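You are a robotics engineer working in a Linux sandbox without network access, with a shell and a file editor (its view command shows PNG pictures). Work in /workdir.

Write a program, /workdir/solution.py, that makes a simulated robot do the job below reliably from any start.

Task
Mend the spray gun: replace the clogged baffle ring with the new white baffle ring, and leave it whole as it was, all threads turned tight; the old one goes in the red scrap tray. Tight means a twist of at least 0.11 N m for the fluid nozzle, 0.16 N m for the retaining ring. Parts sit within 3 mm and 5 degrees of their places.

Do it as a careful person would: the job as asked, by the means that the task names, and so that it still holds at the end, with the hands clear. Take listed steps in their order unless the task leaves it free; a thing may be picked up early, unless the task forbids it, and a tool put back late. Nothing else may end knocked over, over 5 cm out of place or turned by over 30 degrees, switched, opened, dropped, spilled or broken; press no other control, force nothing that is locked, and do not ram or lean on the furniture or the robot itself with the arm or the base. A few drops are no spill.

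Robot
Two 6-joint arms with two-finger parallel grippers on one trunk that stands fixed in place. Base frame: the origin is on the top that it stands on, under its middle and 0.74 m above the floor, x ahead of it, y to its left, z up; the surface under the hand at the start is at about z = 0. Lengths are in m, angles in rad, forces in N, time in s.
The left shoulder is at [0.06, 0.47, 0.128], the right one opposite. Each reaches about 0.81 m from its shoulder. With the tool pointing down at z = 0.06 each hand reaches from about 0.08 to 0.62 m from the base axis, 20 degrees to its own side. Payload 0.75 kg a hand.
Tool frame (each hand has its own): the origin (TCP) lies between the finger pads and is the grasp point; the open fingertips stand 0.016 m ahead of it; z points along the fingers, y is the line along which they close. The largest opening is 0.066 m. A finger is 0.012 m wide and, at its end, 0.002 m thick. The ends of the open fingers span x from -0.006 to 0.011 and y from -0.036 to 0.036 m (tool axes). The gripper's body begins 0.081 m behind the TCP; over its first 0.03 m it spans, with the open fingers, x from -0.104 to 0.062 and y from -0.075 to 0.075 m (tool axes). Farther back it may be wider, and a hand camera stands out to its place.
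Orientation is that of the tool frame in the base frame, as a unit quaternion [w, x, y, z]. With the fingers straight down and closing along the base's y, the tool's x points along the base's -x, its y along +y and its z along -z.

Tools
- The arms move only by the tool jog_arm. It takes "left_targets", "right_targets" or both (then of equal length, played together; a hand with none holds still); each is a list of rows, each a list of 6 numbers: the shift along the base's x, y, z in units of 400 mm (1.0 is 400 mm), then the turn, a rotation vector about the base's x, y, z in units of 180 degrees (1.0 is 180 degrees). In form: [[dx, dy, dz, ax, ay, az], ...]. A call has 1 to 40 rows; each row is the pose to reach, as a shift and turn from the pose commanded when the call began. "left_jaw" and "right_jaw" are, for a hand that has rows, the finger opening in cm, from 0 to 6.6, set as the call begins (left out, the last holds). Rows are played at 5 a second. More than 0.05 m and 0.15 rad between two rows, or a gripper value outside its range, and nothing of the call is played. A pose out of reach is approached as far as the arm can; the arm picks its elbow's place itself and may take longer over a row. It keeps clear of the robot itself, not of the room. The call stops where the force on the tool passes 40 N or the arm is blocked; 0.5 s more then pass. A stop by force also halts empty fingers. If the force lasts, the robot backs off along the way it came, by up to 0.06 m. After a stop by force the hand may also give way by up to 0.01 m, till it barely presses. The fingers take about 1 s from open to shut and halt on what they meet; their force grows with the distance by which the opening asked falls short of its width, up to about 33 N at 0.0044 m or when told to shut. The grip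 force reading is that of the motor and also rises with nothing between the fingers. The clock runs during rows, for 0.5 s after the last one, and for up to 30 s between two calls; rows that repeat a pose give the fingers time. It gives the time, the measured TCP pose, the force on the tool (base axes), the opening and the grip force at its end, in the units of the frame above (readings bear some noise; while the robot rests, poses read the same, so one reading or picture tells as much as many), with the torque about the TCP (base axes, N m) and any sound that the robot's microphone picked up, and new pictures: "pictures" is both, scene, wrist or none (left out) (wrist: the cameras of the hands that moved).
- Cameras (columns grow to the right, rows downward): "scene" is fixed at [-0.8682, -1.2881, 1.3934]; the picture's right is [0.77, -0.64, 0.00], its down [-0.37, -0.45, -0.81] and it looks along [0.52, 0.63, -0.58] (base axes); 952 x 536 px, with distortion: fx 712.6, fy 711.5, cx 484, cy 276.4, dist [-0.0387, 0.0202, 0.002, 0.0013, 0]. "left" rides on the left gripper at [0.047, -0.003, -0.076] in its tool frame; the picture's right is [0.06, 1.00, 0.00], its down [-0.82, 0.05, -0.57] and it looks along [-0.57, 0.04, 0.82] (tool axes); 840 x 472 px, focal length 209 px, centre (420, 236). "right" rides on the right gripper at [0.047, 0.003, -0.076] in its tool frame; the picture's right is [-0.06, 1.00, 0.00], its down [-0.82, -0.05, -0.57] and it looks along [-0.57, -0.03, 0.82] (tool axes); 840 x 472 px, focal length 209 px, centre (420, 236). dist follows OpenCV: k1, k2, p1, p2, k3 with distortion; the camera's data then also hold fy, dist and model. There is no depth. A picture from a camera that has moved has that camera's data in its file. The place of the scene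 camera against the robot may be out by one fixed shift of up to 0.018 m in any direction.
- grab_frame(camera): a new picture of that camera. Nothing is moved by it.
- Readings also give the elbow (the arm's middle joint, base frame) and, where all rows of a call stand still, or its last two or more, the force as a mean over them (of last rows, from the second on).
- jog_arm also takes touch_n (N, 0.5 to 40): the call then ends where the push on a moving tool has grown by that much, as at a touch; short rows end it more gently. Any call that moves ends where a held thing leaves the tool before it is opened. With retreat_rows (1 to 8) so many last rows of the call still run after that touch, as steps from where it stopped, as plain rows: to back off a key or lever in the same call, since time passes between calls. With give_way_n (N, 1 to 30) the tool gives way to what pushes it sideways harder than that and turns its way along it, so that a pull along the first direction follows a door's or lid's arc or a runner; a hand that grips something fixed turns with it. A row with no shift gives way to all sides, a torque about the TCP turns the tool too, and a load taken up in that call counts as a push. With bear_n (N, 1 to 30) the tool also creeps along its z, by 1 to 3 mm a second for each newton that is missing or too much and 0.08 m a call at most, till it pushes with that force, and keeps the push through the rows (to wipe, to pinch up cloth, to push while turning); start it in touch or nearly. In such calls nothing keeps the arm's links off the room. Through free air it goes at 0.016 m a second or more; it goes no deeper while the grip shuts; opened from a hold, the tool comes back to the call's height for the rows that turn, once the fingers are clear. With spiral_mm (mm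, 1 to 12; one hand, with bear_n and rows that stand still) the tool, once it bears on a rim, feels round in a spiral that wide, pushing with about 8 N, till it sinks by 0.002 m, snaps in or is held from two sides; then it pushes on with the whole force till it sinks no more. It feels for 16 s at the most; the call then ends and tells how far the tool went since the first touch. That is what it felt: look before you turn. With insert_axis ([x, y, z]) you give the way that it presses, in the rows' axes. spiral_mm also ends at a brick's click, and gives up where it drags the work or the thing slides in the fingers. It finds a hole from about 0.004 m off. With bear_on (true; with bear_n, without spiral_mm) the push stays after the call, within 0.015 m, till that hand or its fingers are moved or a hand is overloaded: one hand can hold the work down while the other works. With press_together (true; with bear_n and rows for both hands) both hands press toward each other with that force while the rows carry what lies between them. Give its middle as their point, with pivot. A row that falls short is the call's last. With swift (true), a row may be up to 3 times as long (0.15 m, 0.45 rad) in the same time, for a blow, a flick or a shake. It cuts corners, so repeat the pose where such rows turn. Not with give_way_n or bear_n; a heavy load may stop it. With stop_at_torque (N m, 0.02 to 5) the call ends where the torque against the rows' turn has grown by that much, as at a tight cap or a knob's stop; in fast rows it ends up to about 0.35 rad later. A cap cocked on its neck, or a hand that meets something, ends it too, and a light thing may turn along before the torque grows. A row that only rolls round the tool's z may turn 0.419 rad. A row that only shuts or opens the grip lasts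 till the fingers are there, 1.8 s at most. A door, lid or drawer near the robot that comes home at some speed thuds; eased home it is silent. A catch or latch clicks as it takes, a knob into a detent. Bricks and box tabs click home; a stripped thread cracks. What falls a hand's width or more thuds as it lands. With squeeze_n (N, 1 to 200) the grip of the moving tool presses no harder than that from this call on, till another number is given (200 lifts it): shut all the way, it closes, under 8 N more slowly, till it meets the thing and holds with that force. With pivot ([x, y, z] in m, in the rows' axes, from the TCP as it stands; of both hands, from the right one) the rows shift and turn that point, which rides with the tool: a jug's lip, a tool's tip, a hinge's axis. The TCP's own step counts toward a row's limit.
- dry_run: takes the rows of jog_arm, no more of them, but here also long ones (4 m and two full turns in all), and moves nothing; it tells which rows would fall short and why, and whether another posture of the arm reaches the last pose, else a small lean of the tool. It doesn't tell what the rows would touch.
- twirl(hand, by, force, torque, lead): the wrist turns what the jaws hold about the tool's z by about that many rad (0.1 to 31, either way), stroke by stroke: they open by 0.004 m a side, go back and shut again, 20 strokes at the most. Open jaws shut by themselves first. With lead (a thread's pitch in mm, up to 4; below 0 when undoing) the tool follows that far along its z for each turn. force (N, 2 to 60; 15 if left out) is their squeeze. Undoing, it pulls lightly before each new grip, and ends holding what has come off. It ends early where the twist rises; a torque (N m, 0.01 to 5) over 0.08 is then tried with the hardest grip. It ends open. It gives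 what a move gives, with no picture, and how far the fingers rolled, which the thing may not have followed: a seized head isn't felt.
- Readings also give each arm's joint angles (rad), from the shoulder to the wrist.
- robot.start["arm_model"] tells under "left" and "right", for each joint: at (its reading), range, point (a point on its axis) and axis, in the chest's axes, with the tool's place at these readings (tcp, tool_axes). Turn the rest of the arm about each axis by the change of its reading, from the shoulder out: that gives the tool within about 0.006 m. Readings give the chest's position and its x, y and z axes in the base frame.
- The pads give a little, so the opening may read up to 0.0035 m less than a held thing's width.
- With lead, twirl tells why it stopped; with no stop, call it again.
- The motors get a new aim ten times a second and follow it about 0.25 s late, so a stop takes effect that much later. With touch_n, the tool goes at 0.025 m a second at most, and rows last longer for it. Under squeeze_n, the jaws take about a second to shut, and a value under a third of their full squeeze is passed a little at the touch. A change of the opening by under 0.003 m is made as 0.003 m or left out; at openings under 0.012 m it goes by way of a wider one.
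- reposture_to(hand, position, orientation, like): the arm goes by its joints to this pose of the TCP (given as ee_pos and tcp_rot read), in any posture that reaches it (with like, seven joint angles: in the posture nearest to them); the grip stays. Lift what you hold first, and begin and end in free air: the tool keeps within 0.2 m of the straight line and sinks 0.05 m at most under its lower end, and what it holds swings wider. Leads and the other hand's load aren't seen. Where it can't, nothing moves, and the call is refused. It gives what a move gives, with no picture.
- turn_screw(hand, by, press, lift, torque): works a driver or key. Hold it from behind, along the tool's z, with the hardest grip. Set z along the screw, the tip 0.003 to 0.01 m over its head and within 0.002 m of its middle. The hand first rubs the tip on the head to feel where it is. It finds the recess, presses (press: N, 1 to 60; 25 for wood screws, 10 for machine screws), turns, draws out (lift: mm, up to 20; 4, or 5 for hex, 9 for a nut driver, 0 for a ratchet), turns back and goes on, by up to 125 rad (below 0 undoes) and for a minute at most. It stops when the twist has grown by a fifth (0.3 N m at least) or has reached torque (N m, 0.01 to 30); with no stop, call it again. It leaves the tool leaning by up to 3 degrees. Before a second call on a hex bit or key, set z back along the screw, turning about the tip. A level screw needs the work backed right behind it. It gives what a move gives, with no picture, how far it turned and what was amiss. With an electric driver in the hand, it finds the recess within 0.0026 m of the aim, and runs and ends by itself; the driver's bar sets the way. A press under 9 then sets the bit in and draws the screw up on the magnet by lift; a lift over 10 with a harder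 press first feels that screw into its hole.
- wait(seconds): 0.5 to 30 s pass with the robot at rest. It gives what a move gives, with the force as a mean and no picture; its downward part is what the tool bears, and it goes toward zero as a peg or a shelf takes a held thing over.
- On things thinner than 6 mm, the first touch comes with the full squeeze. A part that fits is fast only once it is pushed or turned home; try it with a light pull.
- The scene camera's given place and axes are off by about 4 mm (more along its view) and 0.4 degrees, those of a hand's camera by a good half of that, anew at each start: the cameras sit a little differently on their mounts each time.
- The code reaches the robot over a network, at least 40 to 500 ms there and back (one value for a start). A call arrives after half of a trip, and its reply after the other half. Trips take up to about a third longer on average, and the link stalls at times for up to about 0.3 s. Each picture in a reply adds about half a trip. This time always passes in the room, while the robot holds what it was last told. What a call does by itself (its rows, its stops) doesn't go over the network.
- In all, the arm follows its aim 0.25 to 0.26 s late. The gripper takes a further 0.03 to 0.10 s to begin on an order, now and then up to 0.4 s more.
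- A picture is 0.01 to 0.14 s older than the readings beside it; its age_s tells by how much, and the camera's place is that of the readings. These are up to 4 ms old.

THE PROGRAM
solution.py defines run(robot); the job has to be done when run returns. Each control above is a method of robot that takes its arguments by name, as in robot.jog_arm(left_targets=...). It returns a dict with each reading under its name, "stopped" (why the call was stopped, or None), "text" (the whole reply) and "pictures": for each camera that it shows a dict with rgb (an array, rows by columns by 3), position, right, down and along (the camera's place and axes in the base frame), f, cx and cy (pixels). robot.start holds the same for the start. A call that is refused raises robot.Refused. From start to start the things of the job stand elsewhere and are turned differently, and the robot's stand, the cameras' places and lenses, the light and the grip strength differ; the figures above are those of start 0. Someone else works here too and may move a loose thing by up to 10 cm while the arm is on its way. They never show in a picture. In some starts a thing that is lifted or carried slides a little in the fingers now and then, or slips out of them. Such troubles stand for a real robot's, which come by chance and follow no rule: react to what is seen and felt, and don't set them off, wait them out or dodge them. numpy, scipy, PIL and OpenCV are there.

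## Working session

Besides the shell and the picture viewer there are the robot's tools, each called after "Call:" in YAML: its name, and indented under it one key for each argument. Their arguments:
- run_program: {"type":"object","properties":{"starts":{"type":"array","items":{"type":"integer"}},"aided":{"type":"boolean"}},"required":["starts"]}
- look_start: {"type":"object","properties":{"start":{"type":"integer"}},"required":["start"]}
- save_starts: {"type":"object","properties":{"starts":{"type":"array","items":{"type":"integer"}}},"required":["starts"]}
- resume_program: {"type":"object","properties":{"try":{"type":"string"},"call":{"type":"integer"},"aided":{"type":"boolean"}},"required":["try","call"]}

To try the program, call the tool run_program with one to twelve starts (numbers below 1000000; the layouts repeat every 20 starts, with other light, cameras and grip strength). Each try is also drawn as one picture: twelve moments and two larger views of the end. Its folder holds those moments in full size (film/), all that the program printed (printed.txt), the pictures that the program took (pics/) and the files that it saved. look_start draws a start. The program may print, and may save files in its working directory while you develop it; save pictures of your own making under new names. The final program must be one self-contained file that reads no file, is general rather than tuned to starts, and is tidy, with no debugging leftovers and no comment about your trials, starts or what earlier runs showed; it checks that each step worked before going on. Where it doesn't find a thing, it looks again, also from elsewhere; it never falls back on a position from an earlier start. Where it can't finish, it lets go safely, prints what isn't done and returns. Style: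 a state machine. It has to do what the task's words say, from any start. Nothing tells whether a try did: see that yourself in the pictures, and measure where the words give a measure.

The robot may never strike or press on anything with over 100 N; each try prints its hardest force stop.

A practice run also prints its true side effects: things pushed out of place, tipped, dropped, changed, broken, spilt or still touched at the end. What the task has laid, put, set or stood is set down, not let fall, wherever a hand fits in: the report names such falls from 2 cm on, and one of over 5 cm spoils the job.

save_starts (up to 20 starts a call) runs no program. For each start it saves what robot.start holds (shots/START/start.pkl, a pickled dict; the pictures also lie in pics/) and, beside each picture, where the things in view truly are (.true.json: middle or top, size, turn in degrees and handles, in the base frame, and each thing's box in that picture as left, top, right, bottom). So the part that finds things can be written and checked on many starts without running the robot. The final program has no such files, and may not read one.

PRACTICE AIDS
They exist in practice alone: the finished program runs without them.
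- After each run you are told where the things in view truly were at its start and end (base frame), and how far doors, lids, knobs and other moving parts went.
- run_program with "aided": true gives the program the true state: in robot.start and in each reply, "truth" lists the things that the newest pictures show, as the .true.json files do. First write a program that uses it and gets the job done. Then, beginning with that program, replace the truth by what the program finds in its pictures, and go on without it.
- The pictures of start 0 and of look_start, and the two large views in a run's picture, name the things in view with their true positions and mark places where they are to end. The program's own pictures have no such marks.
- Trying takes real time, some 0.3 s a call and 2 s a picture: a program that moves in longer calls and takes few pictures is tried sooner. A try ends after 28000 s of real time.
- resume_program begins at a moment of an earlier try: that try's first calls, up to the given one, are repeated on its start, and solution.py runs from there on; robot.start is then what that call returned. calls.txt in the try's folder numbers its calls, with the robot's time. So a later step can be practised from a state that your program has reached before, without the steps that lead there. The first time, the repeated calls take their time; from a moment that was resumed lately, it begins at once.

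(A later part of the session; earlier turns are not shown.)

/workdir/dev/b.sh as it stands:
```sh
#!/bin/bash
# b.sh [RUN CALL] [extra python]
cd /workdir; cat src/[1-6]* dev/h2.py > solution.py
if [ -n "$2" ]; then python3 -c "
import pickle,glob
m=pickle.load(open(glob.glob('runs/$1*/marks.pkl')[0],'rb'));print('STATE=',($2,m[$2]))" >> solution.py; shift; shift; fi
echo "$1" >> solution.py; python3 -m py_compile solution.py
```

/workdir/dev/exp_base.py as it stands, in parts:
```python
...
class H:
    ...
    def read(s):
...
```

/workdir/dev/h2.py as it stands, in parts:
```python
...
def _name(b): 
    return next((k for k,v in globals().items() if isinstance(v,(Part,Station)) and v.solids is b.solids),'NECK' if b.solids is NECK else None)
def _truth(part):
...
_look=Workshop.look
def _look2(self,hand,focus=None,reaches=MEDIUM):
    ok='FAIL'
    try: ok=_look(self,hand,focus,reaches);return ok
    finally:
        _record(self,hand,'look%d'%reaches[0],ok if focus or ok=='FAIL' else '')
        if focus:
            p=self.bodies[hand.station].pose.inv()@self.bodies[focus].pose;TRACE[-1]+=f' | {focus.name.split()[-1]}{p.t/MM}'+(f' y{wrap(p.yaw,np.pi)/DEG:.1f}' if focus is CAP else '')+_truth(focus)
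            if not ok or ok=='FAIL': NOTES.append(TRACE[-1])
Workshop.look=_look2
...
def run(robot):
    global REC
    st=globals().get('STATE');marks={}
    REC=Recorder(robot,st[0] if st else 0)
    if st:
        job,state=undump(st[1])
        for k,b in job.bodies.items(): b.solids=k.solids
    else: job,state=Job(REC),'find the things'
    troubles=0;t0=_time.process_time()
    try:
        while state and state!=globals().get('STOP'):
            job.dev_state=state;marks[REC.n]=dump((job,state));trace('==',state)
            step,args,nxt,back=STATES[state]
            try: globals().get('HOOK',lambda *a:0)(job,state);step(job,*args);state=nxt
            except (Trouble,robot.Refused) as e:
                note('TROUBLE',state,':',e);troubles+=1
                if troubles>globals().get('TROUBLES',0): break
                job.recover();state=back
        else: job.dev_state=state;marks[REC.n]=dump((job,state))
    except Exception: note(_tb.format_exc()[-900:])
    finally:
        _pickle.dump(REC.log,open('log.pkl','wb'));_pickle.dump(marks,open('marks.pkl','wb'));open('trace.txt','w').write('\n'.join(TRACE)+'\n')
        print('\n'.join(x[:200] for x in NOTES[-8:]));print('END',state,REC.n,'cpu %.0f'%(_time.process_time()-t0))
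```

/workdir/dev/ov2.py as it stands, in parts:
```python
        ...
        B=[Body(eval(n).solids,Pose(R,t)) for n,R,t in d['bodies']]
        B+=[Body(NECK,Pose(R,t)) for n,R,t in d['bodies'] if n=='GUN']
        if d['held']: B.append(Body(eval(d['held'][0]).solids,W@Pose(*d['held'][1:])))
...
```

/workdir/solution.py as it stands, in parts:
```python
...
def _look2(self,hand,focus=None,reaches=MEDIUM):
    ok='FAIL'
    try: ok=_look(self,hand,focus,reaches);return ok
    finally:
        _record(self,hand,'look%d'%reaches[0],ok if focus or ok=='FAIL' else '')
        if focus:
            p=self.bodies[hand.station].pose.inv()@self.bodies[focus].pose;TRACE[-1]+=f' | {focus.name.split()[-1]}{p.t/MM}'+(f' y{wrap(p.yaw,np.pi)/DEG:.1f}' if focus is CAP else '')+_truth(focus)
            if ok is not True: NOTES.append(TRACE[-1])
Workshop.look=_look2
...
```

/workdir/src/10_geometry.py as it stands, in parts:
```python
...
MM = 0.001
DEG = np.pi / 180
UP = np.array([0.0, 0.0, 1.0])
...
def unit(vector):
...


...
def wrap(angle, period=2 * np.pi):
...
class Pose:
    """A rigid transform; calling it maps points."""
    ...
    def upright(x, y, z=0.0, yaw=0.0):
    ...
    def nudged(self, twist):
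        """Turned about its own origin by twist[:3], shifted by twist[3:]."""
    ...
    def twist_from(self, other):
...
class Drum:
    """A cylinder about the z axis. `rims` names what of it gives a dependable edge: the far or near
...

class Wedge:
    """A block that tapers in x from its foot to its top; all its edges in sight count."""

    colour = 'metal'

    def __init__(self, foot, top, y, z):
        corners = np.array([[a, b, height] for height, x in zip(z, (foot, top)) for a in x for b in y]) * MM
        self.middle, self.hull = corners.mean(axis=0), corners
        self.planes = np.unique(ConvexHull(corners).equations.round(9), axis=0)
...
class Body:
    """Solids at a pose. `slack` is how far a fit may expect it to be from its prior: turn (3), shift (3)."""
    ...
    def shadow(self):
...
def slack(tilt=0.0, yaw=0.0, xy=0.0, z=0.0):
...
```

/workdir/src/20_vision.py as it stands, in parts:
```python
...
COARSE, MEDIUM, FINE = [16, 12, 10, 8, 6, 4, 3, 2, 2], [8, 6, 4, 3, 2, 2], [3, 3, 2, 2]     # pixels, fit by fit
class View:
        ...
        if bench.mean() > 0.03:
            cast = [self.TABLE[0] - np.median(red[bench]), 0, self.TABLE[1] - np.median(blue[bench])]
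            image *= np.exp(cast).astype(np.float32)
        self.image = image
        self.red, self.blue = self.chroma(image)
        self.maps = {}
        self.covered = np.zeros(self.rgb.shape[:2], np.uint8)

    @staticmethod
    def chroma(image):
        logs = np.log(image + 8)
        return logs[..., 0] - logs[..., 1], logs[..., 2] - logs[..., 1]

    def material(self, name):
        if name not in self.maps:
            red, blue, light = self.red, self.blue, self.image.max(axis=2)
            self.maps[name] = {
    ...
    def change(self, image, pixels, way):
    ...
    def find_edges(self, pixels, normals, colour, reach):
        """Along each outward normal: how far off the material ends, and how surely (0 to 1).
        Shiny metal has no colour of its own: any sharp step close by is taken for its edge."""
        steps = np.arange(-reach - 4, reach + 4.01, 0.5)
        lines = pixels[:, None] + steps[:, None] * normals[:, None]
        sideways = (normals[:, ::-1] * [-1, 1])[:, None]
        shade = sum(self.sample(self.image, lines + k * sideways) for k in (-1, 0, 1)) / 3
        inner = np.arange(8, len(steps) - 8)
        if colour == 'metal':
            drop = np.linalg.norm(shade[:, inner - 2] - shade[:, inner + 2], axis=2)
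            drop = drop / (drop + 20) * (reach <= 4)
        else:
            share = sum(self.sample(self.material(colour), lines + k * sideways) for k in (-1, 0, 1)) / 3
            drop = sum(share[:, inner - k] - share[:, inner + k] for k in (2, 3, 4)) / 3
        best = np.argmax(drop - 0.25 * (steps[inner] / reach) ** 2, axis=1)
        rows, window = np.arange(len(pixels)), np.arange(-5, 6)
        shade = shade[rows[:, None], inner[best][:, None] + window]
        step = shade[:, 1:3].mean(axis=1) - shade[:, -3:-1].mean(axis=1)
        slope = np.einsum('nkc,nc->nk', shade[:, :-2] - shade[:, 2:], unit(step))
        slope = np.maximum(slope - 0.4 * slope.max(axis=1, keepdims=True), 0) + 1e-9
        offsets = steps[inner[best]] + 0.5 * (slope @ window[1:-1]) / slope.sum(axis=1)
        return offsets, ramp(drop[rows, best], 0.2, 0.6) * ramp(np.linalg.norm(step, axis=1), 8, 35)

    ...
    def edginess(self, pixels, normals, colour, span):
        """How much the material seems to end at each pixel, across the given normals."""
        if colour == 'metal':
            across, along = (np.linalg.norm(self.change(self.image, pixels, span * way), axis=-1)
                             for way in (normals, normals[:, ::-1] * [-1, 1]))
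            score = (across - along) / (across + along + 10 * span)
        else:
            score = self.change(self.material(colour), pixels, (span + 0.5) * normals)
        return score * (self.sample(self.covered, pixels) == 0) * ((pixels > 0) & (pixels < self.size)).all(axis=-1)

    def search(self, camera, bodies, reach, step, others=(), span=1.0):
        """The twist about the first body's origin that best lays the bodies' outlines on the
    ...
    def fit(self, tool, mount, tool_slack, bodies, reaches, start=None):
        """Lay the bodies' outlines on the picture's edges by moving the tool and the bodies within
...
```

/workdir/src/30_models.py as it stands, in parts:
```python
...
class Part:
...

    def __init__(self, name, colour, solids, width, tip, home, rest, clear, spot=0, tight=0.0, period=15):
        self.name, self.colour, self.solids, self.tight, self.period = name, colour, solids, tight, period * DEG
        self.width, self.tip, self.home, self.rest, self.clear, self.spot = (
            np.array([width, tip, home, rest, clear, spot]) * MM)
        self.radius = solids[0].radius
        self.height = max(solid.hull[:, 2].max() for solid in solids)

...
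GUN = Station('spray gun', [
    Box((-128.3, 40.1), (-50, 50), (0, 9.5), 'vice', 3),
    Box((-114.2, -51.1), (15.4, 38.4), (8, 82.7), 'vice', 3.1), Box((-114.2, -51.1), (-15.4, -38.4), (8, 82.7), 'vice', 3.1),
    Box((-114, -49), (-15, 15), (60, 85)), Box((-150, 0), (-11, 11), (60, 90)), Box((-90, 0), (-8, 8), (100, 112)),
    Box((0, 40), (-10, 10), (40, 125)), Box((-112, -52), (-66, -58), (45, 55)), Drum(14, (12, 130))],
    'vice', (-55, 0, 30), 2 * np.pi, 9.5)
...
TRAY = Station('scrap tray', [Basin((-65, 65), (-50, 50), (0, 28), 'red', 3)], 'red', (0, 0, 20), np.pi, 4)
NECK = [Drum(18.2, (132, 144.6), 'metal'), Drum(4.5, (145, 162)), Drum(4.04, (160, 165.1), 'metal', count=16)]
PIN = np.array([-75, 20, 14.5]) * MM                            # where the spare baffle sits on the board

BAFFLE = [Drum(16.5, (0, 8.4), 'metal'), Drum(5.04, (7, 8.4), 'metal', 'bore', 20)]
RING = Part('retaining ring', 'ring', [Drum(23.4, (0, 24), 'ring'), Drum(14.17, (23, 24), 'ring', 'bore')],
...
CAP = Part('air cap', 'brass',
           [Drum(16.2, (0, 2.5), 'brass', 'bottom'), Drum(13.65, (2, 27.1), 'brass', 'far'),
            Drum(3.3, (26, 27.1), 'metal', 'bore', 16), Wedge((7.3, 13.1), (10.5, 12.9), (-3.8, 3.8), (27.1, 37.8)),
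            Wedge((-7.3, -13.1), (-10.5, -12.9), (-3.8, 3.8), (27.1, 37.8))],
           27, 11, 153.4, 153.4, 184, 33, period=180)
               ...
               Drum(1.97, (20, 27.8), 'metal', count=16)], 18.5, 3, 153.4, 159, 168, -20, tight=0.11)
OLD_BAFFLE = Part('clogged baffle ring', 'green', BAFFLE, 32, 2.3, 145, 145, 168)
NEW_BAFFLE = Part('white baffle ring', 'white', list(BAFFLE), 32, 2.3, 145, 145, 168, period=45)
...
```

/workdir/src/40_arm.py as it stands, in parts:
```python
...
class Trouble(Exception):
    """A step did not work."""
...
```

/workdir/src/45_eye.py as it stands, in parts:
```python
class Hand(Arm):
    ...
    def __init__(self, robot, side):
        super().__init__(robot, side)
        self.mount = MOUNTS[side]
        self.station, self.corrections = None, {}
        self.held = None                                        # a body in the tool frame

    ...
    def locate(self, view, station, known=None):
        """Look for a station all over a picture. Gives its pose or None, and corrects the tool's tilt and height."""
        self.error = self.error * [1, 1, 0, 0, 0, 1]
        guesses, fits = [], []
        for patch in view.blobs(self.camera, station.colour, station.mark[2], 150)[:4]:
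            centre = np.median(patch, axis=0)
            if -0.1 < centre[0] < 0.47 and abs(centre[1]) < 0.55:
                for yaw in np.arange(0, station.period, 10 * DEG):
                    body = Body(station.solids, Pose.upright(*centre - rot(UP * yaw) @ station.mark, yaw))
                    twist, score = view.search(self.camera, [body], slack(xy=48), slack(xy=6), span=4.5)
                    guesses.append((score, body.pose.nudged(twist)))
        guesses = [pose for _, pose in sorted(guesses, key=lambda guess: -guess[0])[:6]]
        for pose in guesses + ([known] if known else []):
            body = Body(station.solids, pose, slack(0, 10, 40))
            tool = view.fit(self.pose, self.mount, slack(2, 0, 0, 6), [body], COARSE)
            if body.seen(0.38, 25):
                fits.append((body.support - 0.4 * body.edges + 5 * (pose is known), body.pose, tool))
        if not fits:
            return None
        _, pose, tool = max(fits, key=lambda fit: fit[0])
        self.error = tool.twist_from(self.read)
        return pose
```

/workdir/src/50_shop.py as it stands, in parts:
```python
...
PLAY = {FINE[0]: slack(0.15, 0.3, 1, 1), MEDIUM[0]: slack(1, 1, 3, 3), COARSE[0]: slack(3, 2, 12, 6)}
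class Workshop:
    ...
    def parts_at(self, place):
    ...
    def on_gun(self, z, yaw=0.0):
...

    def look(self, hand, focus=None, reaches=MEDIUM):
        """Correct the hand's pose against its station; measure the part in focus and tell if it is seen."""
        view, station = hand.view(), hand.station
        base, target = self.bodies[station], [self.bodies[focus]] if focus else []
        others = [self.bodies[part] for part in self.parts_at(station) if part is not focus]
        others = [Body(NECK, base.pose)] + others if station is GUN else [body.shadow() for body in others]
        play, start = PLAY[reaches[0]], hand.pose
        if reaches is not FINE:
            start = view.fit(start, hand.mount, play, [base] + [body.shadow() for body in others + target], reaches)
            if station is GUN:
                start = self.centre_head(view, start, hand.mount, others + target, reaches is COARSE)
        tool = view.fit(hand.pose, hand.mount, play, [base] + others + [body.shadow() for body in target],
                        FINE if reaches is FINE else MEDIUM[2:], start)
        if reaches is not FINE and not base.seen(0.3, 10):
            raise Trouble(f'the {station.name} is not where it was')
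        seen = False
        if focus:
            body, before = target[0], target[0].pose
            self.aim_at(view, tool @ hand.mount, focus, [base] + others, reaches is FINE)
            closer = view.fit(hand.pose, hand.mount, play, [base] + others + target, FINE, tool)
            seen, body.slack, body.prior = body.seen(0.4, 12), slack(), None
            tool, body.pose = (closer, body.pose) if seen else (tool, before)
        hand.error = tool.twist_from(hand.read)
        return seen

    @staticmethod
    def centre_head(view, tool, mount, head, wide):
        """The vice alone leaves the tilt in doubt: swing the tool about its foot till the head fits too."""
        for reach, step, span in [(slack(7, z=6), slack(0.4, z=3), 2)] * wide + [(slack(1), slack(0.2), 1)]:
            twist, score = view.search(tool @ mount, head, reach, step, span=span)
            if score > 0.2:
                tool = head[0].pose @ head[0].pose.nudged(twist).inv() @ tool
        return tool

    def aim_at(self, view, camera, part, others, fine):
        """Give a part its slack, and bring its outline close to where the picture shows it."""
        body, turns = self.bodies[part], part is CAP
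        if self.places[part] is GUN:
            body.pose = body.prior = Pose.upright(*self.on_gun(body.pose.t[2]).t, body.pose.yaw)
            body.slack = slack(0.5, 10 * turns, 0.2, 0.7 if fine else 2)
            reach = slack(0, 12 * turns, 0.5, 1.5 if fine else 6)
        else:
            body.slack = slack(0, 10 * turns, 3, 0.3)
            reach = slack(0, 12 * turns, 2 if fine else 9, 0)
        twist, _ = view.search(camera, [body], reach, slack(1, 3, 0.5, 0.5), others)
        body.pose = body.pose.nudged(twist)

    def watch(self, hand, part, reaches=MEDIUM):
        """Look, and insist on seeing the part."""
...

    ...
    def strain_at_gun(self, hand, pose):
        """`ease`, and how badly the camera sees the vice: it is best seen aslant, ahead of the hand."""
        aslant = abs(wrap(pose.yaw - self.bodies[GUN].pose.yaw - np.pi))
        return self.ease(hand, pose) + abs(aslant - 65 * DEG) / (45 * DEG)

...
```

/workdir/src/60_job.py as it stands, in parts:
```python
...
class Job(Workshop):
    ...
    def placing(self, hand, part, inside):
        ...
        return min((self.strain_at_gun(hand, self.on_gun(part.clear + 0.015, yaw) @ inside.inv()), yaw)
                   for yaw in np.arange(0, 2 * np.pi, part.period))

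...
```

View /workdir/v/a.png

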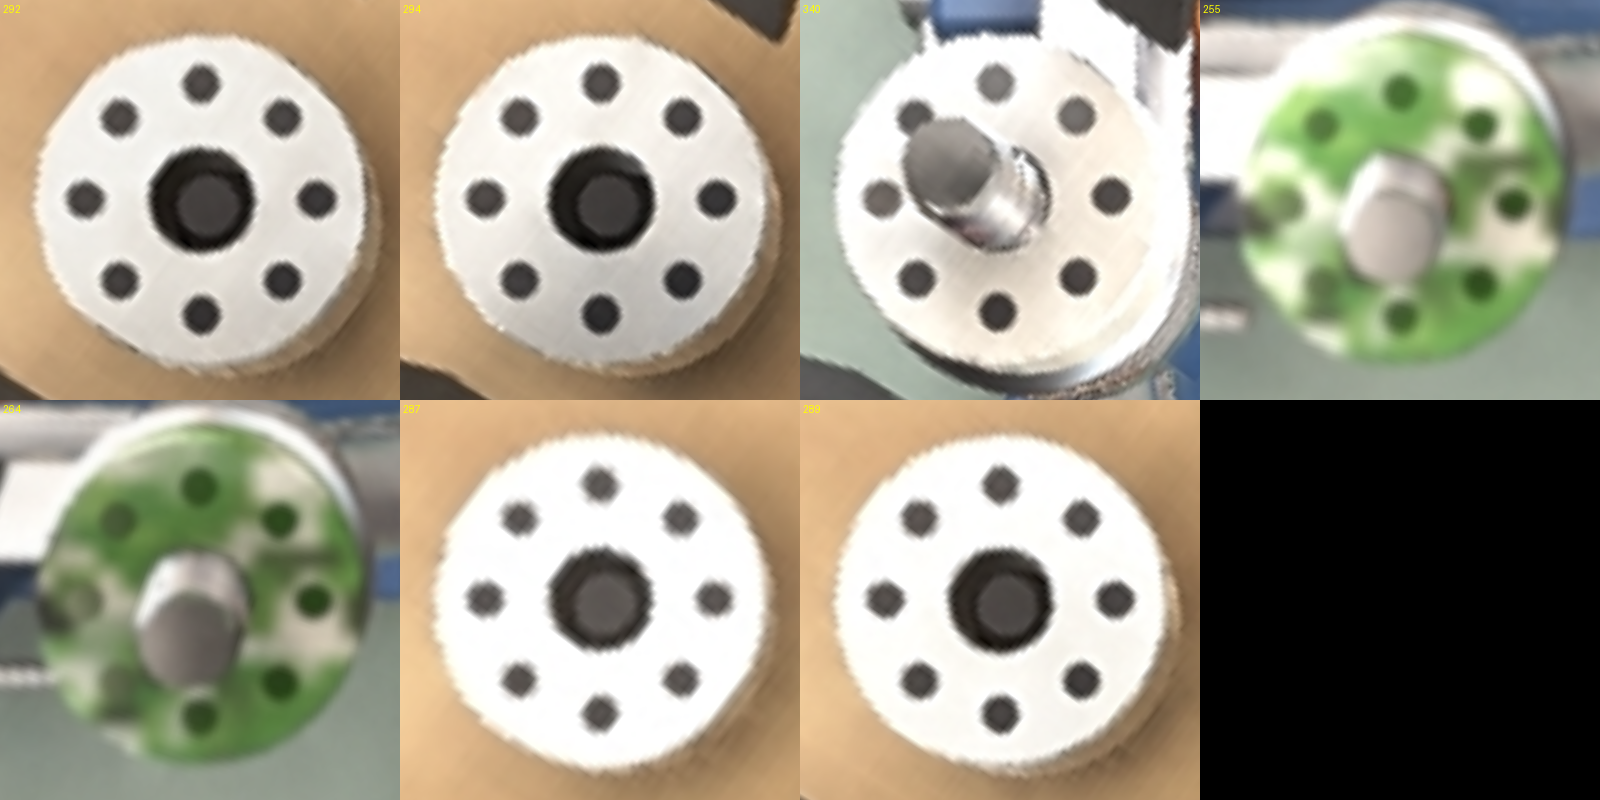

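```bash
cd /workdir && python3 - <<'E'
p='src/10_geometry.py';s=open(p).read()
s=s.replace("class Wedge:",'''class Holes:
    """Eight dark holes in a circle on a level face."""

    colour = 'hole'

    def __init__(self, circle, radius, z):
        angles = np.arange(8) * np.pi / 4
        out = np.c_[np.cos(angles), np.sin(angles), np.zeros(8)]
        self.middles = np.repeat(out * circle + UP * z, 8, axis=0) * MM
        self.hull = self.middles + np.tile(out, (8, 1)) * radius * MM

    def outline(self, eye):
        return self.hull, np.cross(UP, unit(self.hull - self.middles)), self.middles

    def hides(self, eye, points):
        return np.zeros(len(points), bool)


class Wedge:''')
open(p,'w').write(s)
p='src/20_vision.py';s=open(p).read()
s=s.replace("""            drop = drop / (drop + 20) * (reach <= 4)
""","""            drop = drop / (drop + 20) * (reach <= 4)
        elif colour == 'hole':
            drop = np.maximum((shade[:, inner + 2] - shade[:, inner - 2]).sum(axis=2), 0)
            drop = drop / (drop + 35) * (reach <= 4)
""")
s=s.replace("""        else:
            score = self.change(""","""        elif colour == 'hole':
            rise = -self.change(self.image, pixels, span * normals).sum(axis=-1)
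            score = rise / (abs(rise) + 35 * span)
        else:
            score = self.change(""")
open(p,'w').write(s)
p='src/30_models.py';s=open(p).read()
s=s.replace("""NECK = [Drum(18.2, (132, 144.6), 'metal'), Drum(4.5, (145, 162)), Drum(4.04, (160, 165.1), 'metal', count=16)]
""","""POST = [Drum(18.2, (132, 144.6)), Drum(4.5, (145, 162)), Drum(4.04, (160, 165.1), 'metal', count=16)]
NECK = [Drum(18.2, (132, 144.6), 'metal')] + POST[1:]          # its rim is dependable only where it is bare
""")
s=s.replace("BAFFLE = [Drum(16.5, (0, 8.4), 'metal'), Drum(5.04, (7, 8.4), 'metal', 'bore', 20)]","BAFFLE = [Drum(16.5, (0, 8.4), 'metal', 'far'), Drum(5.04, (7, 8.4), 'metal', 'bore', 20), Holes(11.5, 1.7, 8.4)]")
s=s.replace("'green', BAFFLE, 32, 2.3, 145, 145, 168)","'green', BAFFLE, 32, 2.3, 145, 145, 168, period=45)")
s=s.replace("tight=0.0, period=15)","tight=0.0, period=0)")
open(p,'w').write(s)

p='src/45_eye.py';s=open(p).read()
a=s.index("        for pose in guesses +");b=s.index("        if not fits")
s=s[:a]+'''        play = slack(2, 0, 0, 6)
        for pose in guesses + ([known] if known else []):
            body = Body(station.solids, pose, slack(0, 10, 40))
            body.pose = pose.nudged(view.search(self.camera, [body], slack(0, 6, 16), slack(0, 2, 2), span=2)[0])
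            tool = view.fit(self.pose, self.mount, play, [body], MEDIUM if pose is known else COARSE[2:])
            surprise = ((tool.twist_from(self.pose) / (play + 1e-3)) ** 2).sum()
            if body.seen(0.38, 25):
                fits.append((body.support - 0.4 * body.edges - 2 * surprise + 5 * (pose is known), body.pose, tool))
'''+s[b:]
s=s.replace("        self.error = tool.twist_from(self.read)\n        return pose","        self.error = self.bearing = tool.twist_from(self.read)\n        return pose")
s=s.replace("        self.held = None                                        # a body in the tool frame","        self.bearing = self.error                               # the error at the last thorough look\n        self.held = None                                        # a body in the tool frame")
open(p,'w').write(s)

p='src/50_shop.py';s=open(p).read()
a=s.index('    def look(');b=s.index('    @staticmethod')
s=s[:a]+'''    def look(self, hand, focus=None, reaches=MEDIUM):
        """Correct the hand's pose against its station; measure the part in focus and tell if it is seen."""
        view, station = hand.view(), hand.station
        base, target = self.bodies[station], [self.bodies[focus]] if focus else []
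        parts = self.parts_at(station)
        others = [self.bodies[part] for part in parts if part is not focus]
        if station is GUN:
            others.insert(0, Body(POST if parts else NECK, base.pose))
        else:
            others = [body.shadow() for body in others]
        fixed, veil = [base] + others, [body.shadow() for body in target]

        def fitted(bodies, schedule, start):
            prior = hand.read.nudged(hand.bearing) if reaches is FINE else hand.pose
            return view.fit(prior, hand.mount, PLAY[reaches[0]], bodies, schedule, start)

        if reaches is FINE:
            tool = fitted(fixed + veil, FINE, hand.pose)
        else:
            options = []
            for start in (hand.pose, fitted([base] + [body.shadow() for body in others] + veil, reaches, hand.pose)):
                if station is GUN:
                    start = self.centre_head(view, start, hand.mount, others + target, reaches is COARSE)
                tool = fitted(fixed + (target if station is GUN else veil), MEDIUM[2:], start)
                options.append((sum(body.support for body in fixed + target) - 2 * len(options), base.seen(0.3, 10), tool))
            _, steady, tool = max(options, key=lambda option: option[0])
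            if not steady:
                raise Trouble(f'the {station.name} is not where it was')
        seen = False
        if focus:
            body, before = target[0], target[0].pose
            self.aim_at(view, tool @ hand.mount, focus, fixed, reaches is FINE)
            closer = fitted(fixed + target, FINE, tool)
            seen, body.slack, body.prior = body.seen(0.4, 12), slack(), None
            tool, body.pose = (closer, body.pose) if seen else (tool, before)
        hand.error = tool.twist_from(hand.read)
        if reaches is not FINE:
            hand.bearing = hand.error
        return seen

'''+s[b:]
s=s.replace("[(slack(1), slack(0.2), 1)]","[(slack(1.2), slack(0.2), 1)]")
a=s.index('    def aim_at');b=s.index('    def watch')
s=s[:a]+'''    def aim_at(self, view, camera, part, others, fine):
        """Give a part its slack, and bring its outline close to where the picture shows it."""
        body, turn = self.bodies[part], bool(part.period) * (6 if fine else 21)
        if self.places[part] is GUN:
            body.pose = body.prior = Pose.upright(*self.on_gun(body.pose.t[2]).t, body.pose.yaw)
            body.slack = slack(0.5, turn, 0.2, 0.7 if fine else 2)
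            reach = slack(0, turn, 0.5, 1.5 if fine else 6)
        else:
            body.slack = slack(0, turn, 3, 0.3)
            reach = slack(0, turn, 2 if fine else 8, 0)
        twist, _ = view.search(camera, [body], reach, slack(1, 3, 0.5, 0.5), others)
        body.pose = body.pose.nudged(twist)

'''+s[b:]
s=s.replace("abs(aslant - 65 * DEG) / (45 * DEG)","abs(aslant - 90 * DEG) / (45 * DEG)").replace("it is best seen aslant, ahead of the hand","it is best seen to one side of the hand")
open(p,'w').write(s)
p='src/60_job.py';s=open(p).read()
s=s.replace("np.arange(0, 2 * np.pi, part.period))","np.arange(0, 2 * np.pi, part.period or 15 * DEG))")
open(p,'w').write(s)
p='dev/h2.py';s=open(p).read()
s=s.replace("'NECK' if b.solids is NECK else None","'NECK' if b.solids in (NECK,POST) else None")
s=s.replace("        for k,b in job.bodies.items(): b.solids=k.solids\n","        for h in job.hands: h.bearing=h.error\n")
s=s.replace("if focus is CAP else","if focus.period else").replace("y{wrap(p.yaw,np.pi)/DEG:.1f}' if focus","y{wrap(p.yaw,focus.period)/DEG:.1f}' if focus")
s=s.replace("""            if not ok or ok=='FAIL': NOTES.append(TRACE[-1])""","""            if ok is not True: NOTES.append(TRACE[-1])""").replace("seen, body.slack, body.prior = body.seen","seen, body.slack, body.prior = body.seen")
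s=s.replace("try: ok=_look(self,hand,focus,reaches);return ok","try: ok=bool(_look(self,hand,focus,reaches));return ok")
open(p,'w').write(s)
E
sed -i "s/B+=\[Body(NECK,Pose/B+=[Body(NECK if len(d['bodies'])==1 else POST,Pose/" dev/ov2.py
dev/b.sh 025 340
```

```text
(no output)
```

Call:
resume_program:
  try: "025_start9"
  call: 340
  aided: true

```text
start 9: the program ran to its end; ended at 1132 s after 456 calls; force stops 0; side effects: sg ring is still touched; picture: runs/026_start9/film.png
truly, at the start (base frame, m): spray gun vice middle [0.196, 0.033, 0.083], turned -83.0 degrees; white baffle ring middle [0.27, -0.223, 0.019], turned -99.0 degrees; brass air cap middle [0.21, -0.021, 0.173], turned -83.0 degrees; fluid nozzle middle [0.21, -0.021, 0.167], turned -83.0 degrees; retaining ring middle [0.21, -0.021, 0.149], turned -83.0 degrees; red scrap tray inside top [0.232, 0.271, 0.004], turned -106.0 degrees; spray gun leaflet middle [0.496, -0.059, 0.133], turned -97.0 degrees; gun parts board middle [0.238, -0.293, 0.011], turned -99.0 degrees; red scrap tray middle [0.232, 0.271, 0.014], turned -106.0 degrees
truly, at the end (base frame, m): spray gun vice middle [0.196, 0.032, 0.083], turned -83.0 degrees; white baffle ring middle [0.21, -0.021, 0.149], turned 7.0 degrees; brass air cap middle [0.21, -0.022, 0.172], turned -83.0 degrees; fluid nozzle middle [0.21, -0.021, 0.167], turned 93.0 degrees; retaining ring middle [0.21, -0.027, 0.199], turned 111.0 degrees; clogged baffle ring middle [0.232, 0.269, 0.009], turned 106.0 degrees; red scrap tray inside top [0.232, 0.271, 0.004], turned -106.0 degrees; spray gun leaflet middle [0.496, -0.059, 0.133], turned -97.0 degrees; red scrap tray middle [0.232, 0.271, 0.014], turned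 -106.0 degrees; gun parts board middle [0.238, -0.293, 0.011], turned -99.0 degrees
 796 TROUBLE fit the ring : the retaining ring does not go onto the gun
END fit the ring 796 cpu 15
```

```bash
cd /workdir && ls && wc -l src/* dev/h2.py dev/b.sh && grep -n "==" runs/026_start9/trace.txt
```

```text
__pycache__
dev
pics
runs
shots
solution.py
src
start0
v
  272 src/10_geometry.py
  211 src/20_vision.py
   62 src/30_models.py
  156 src/40_arm.py
   92 src/45_eye.py
  199 src/50_shop.py
  281 src/60_job.py
  108 dev/h2.py
    7 dev/b.sh
 1388 total
1: 340 == fit the nozzle
19: 382 == tighten the nozzle
49: 600 == fit the cap
69: 654 == fit the ring
```

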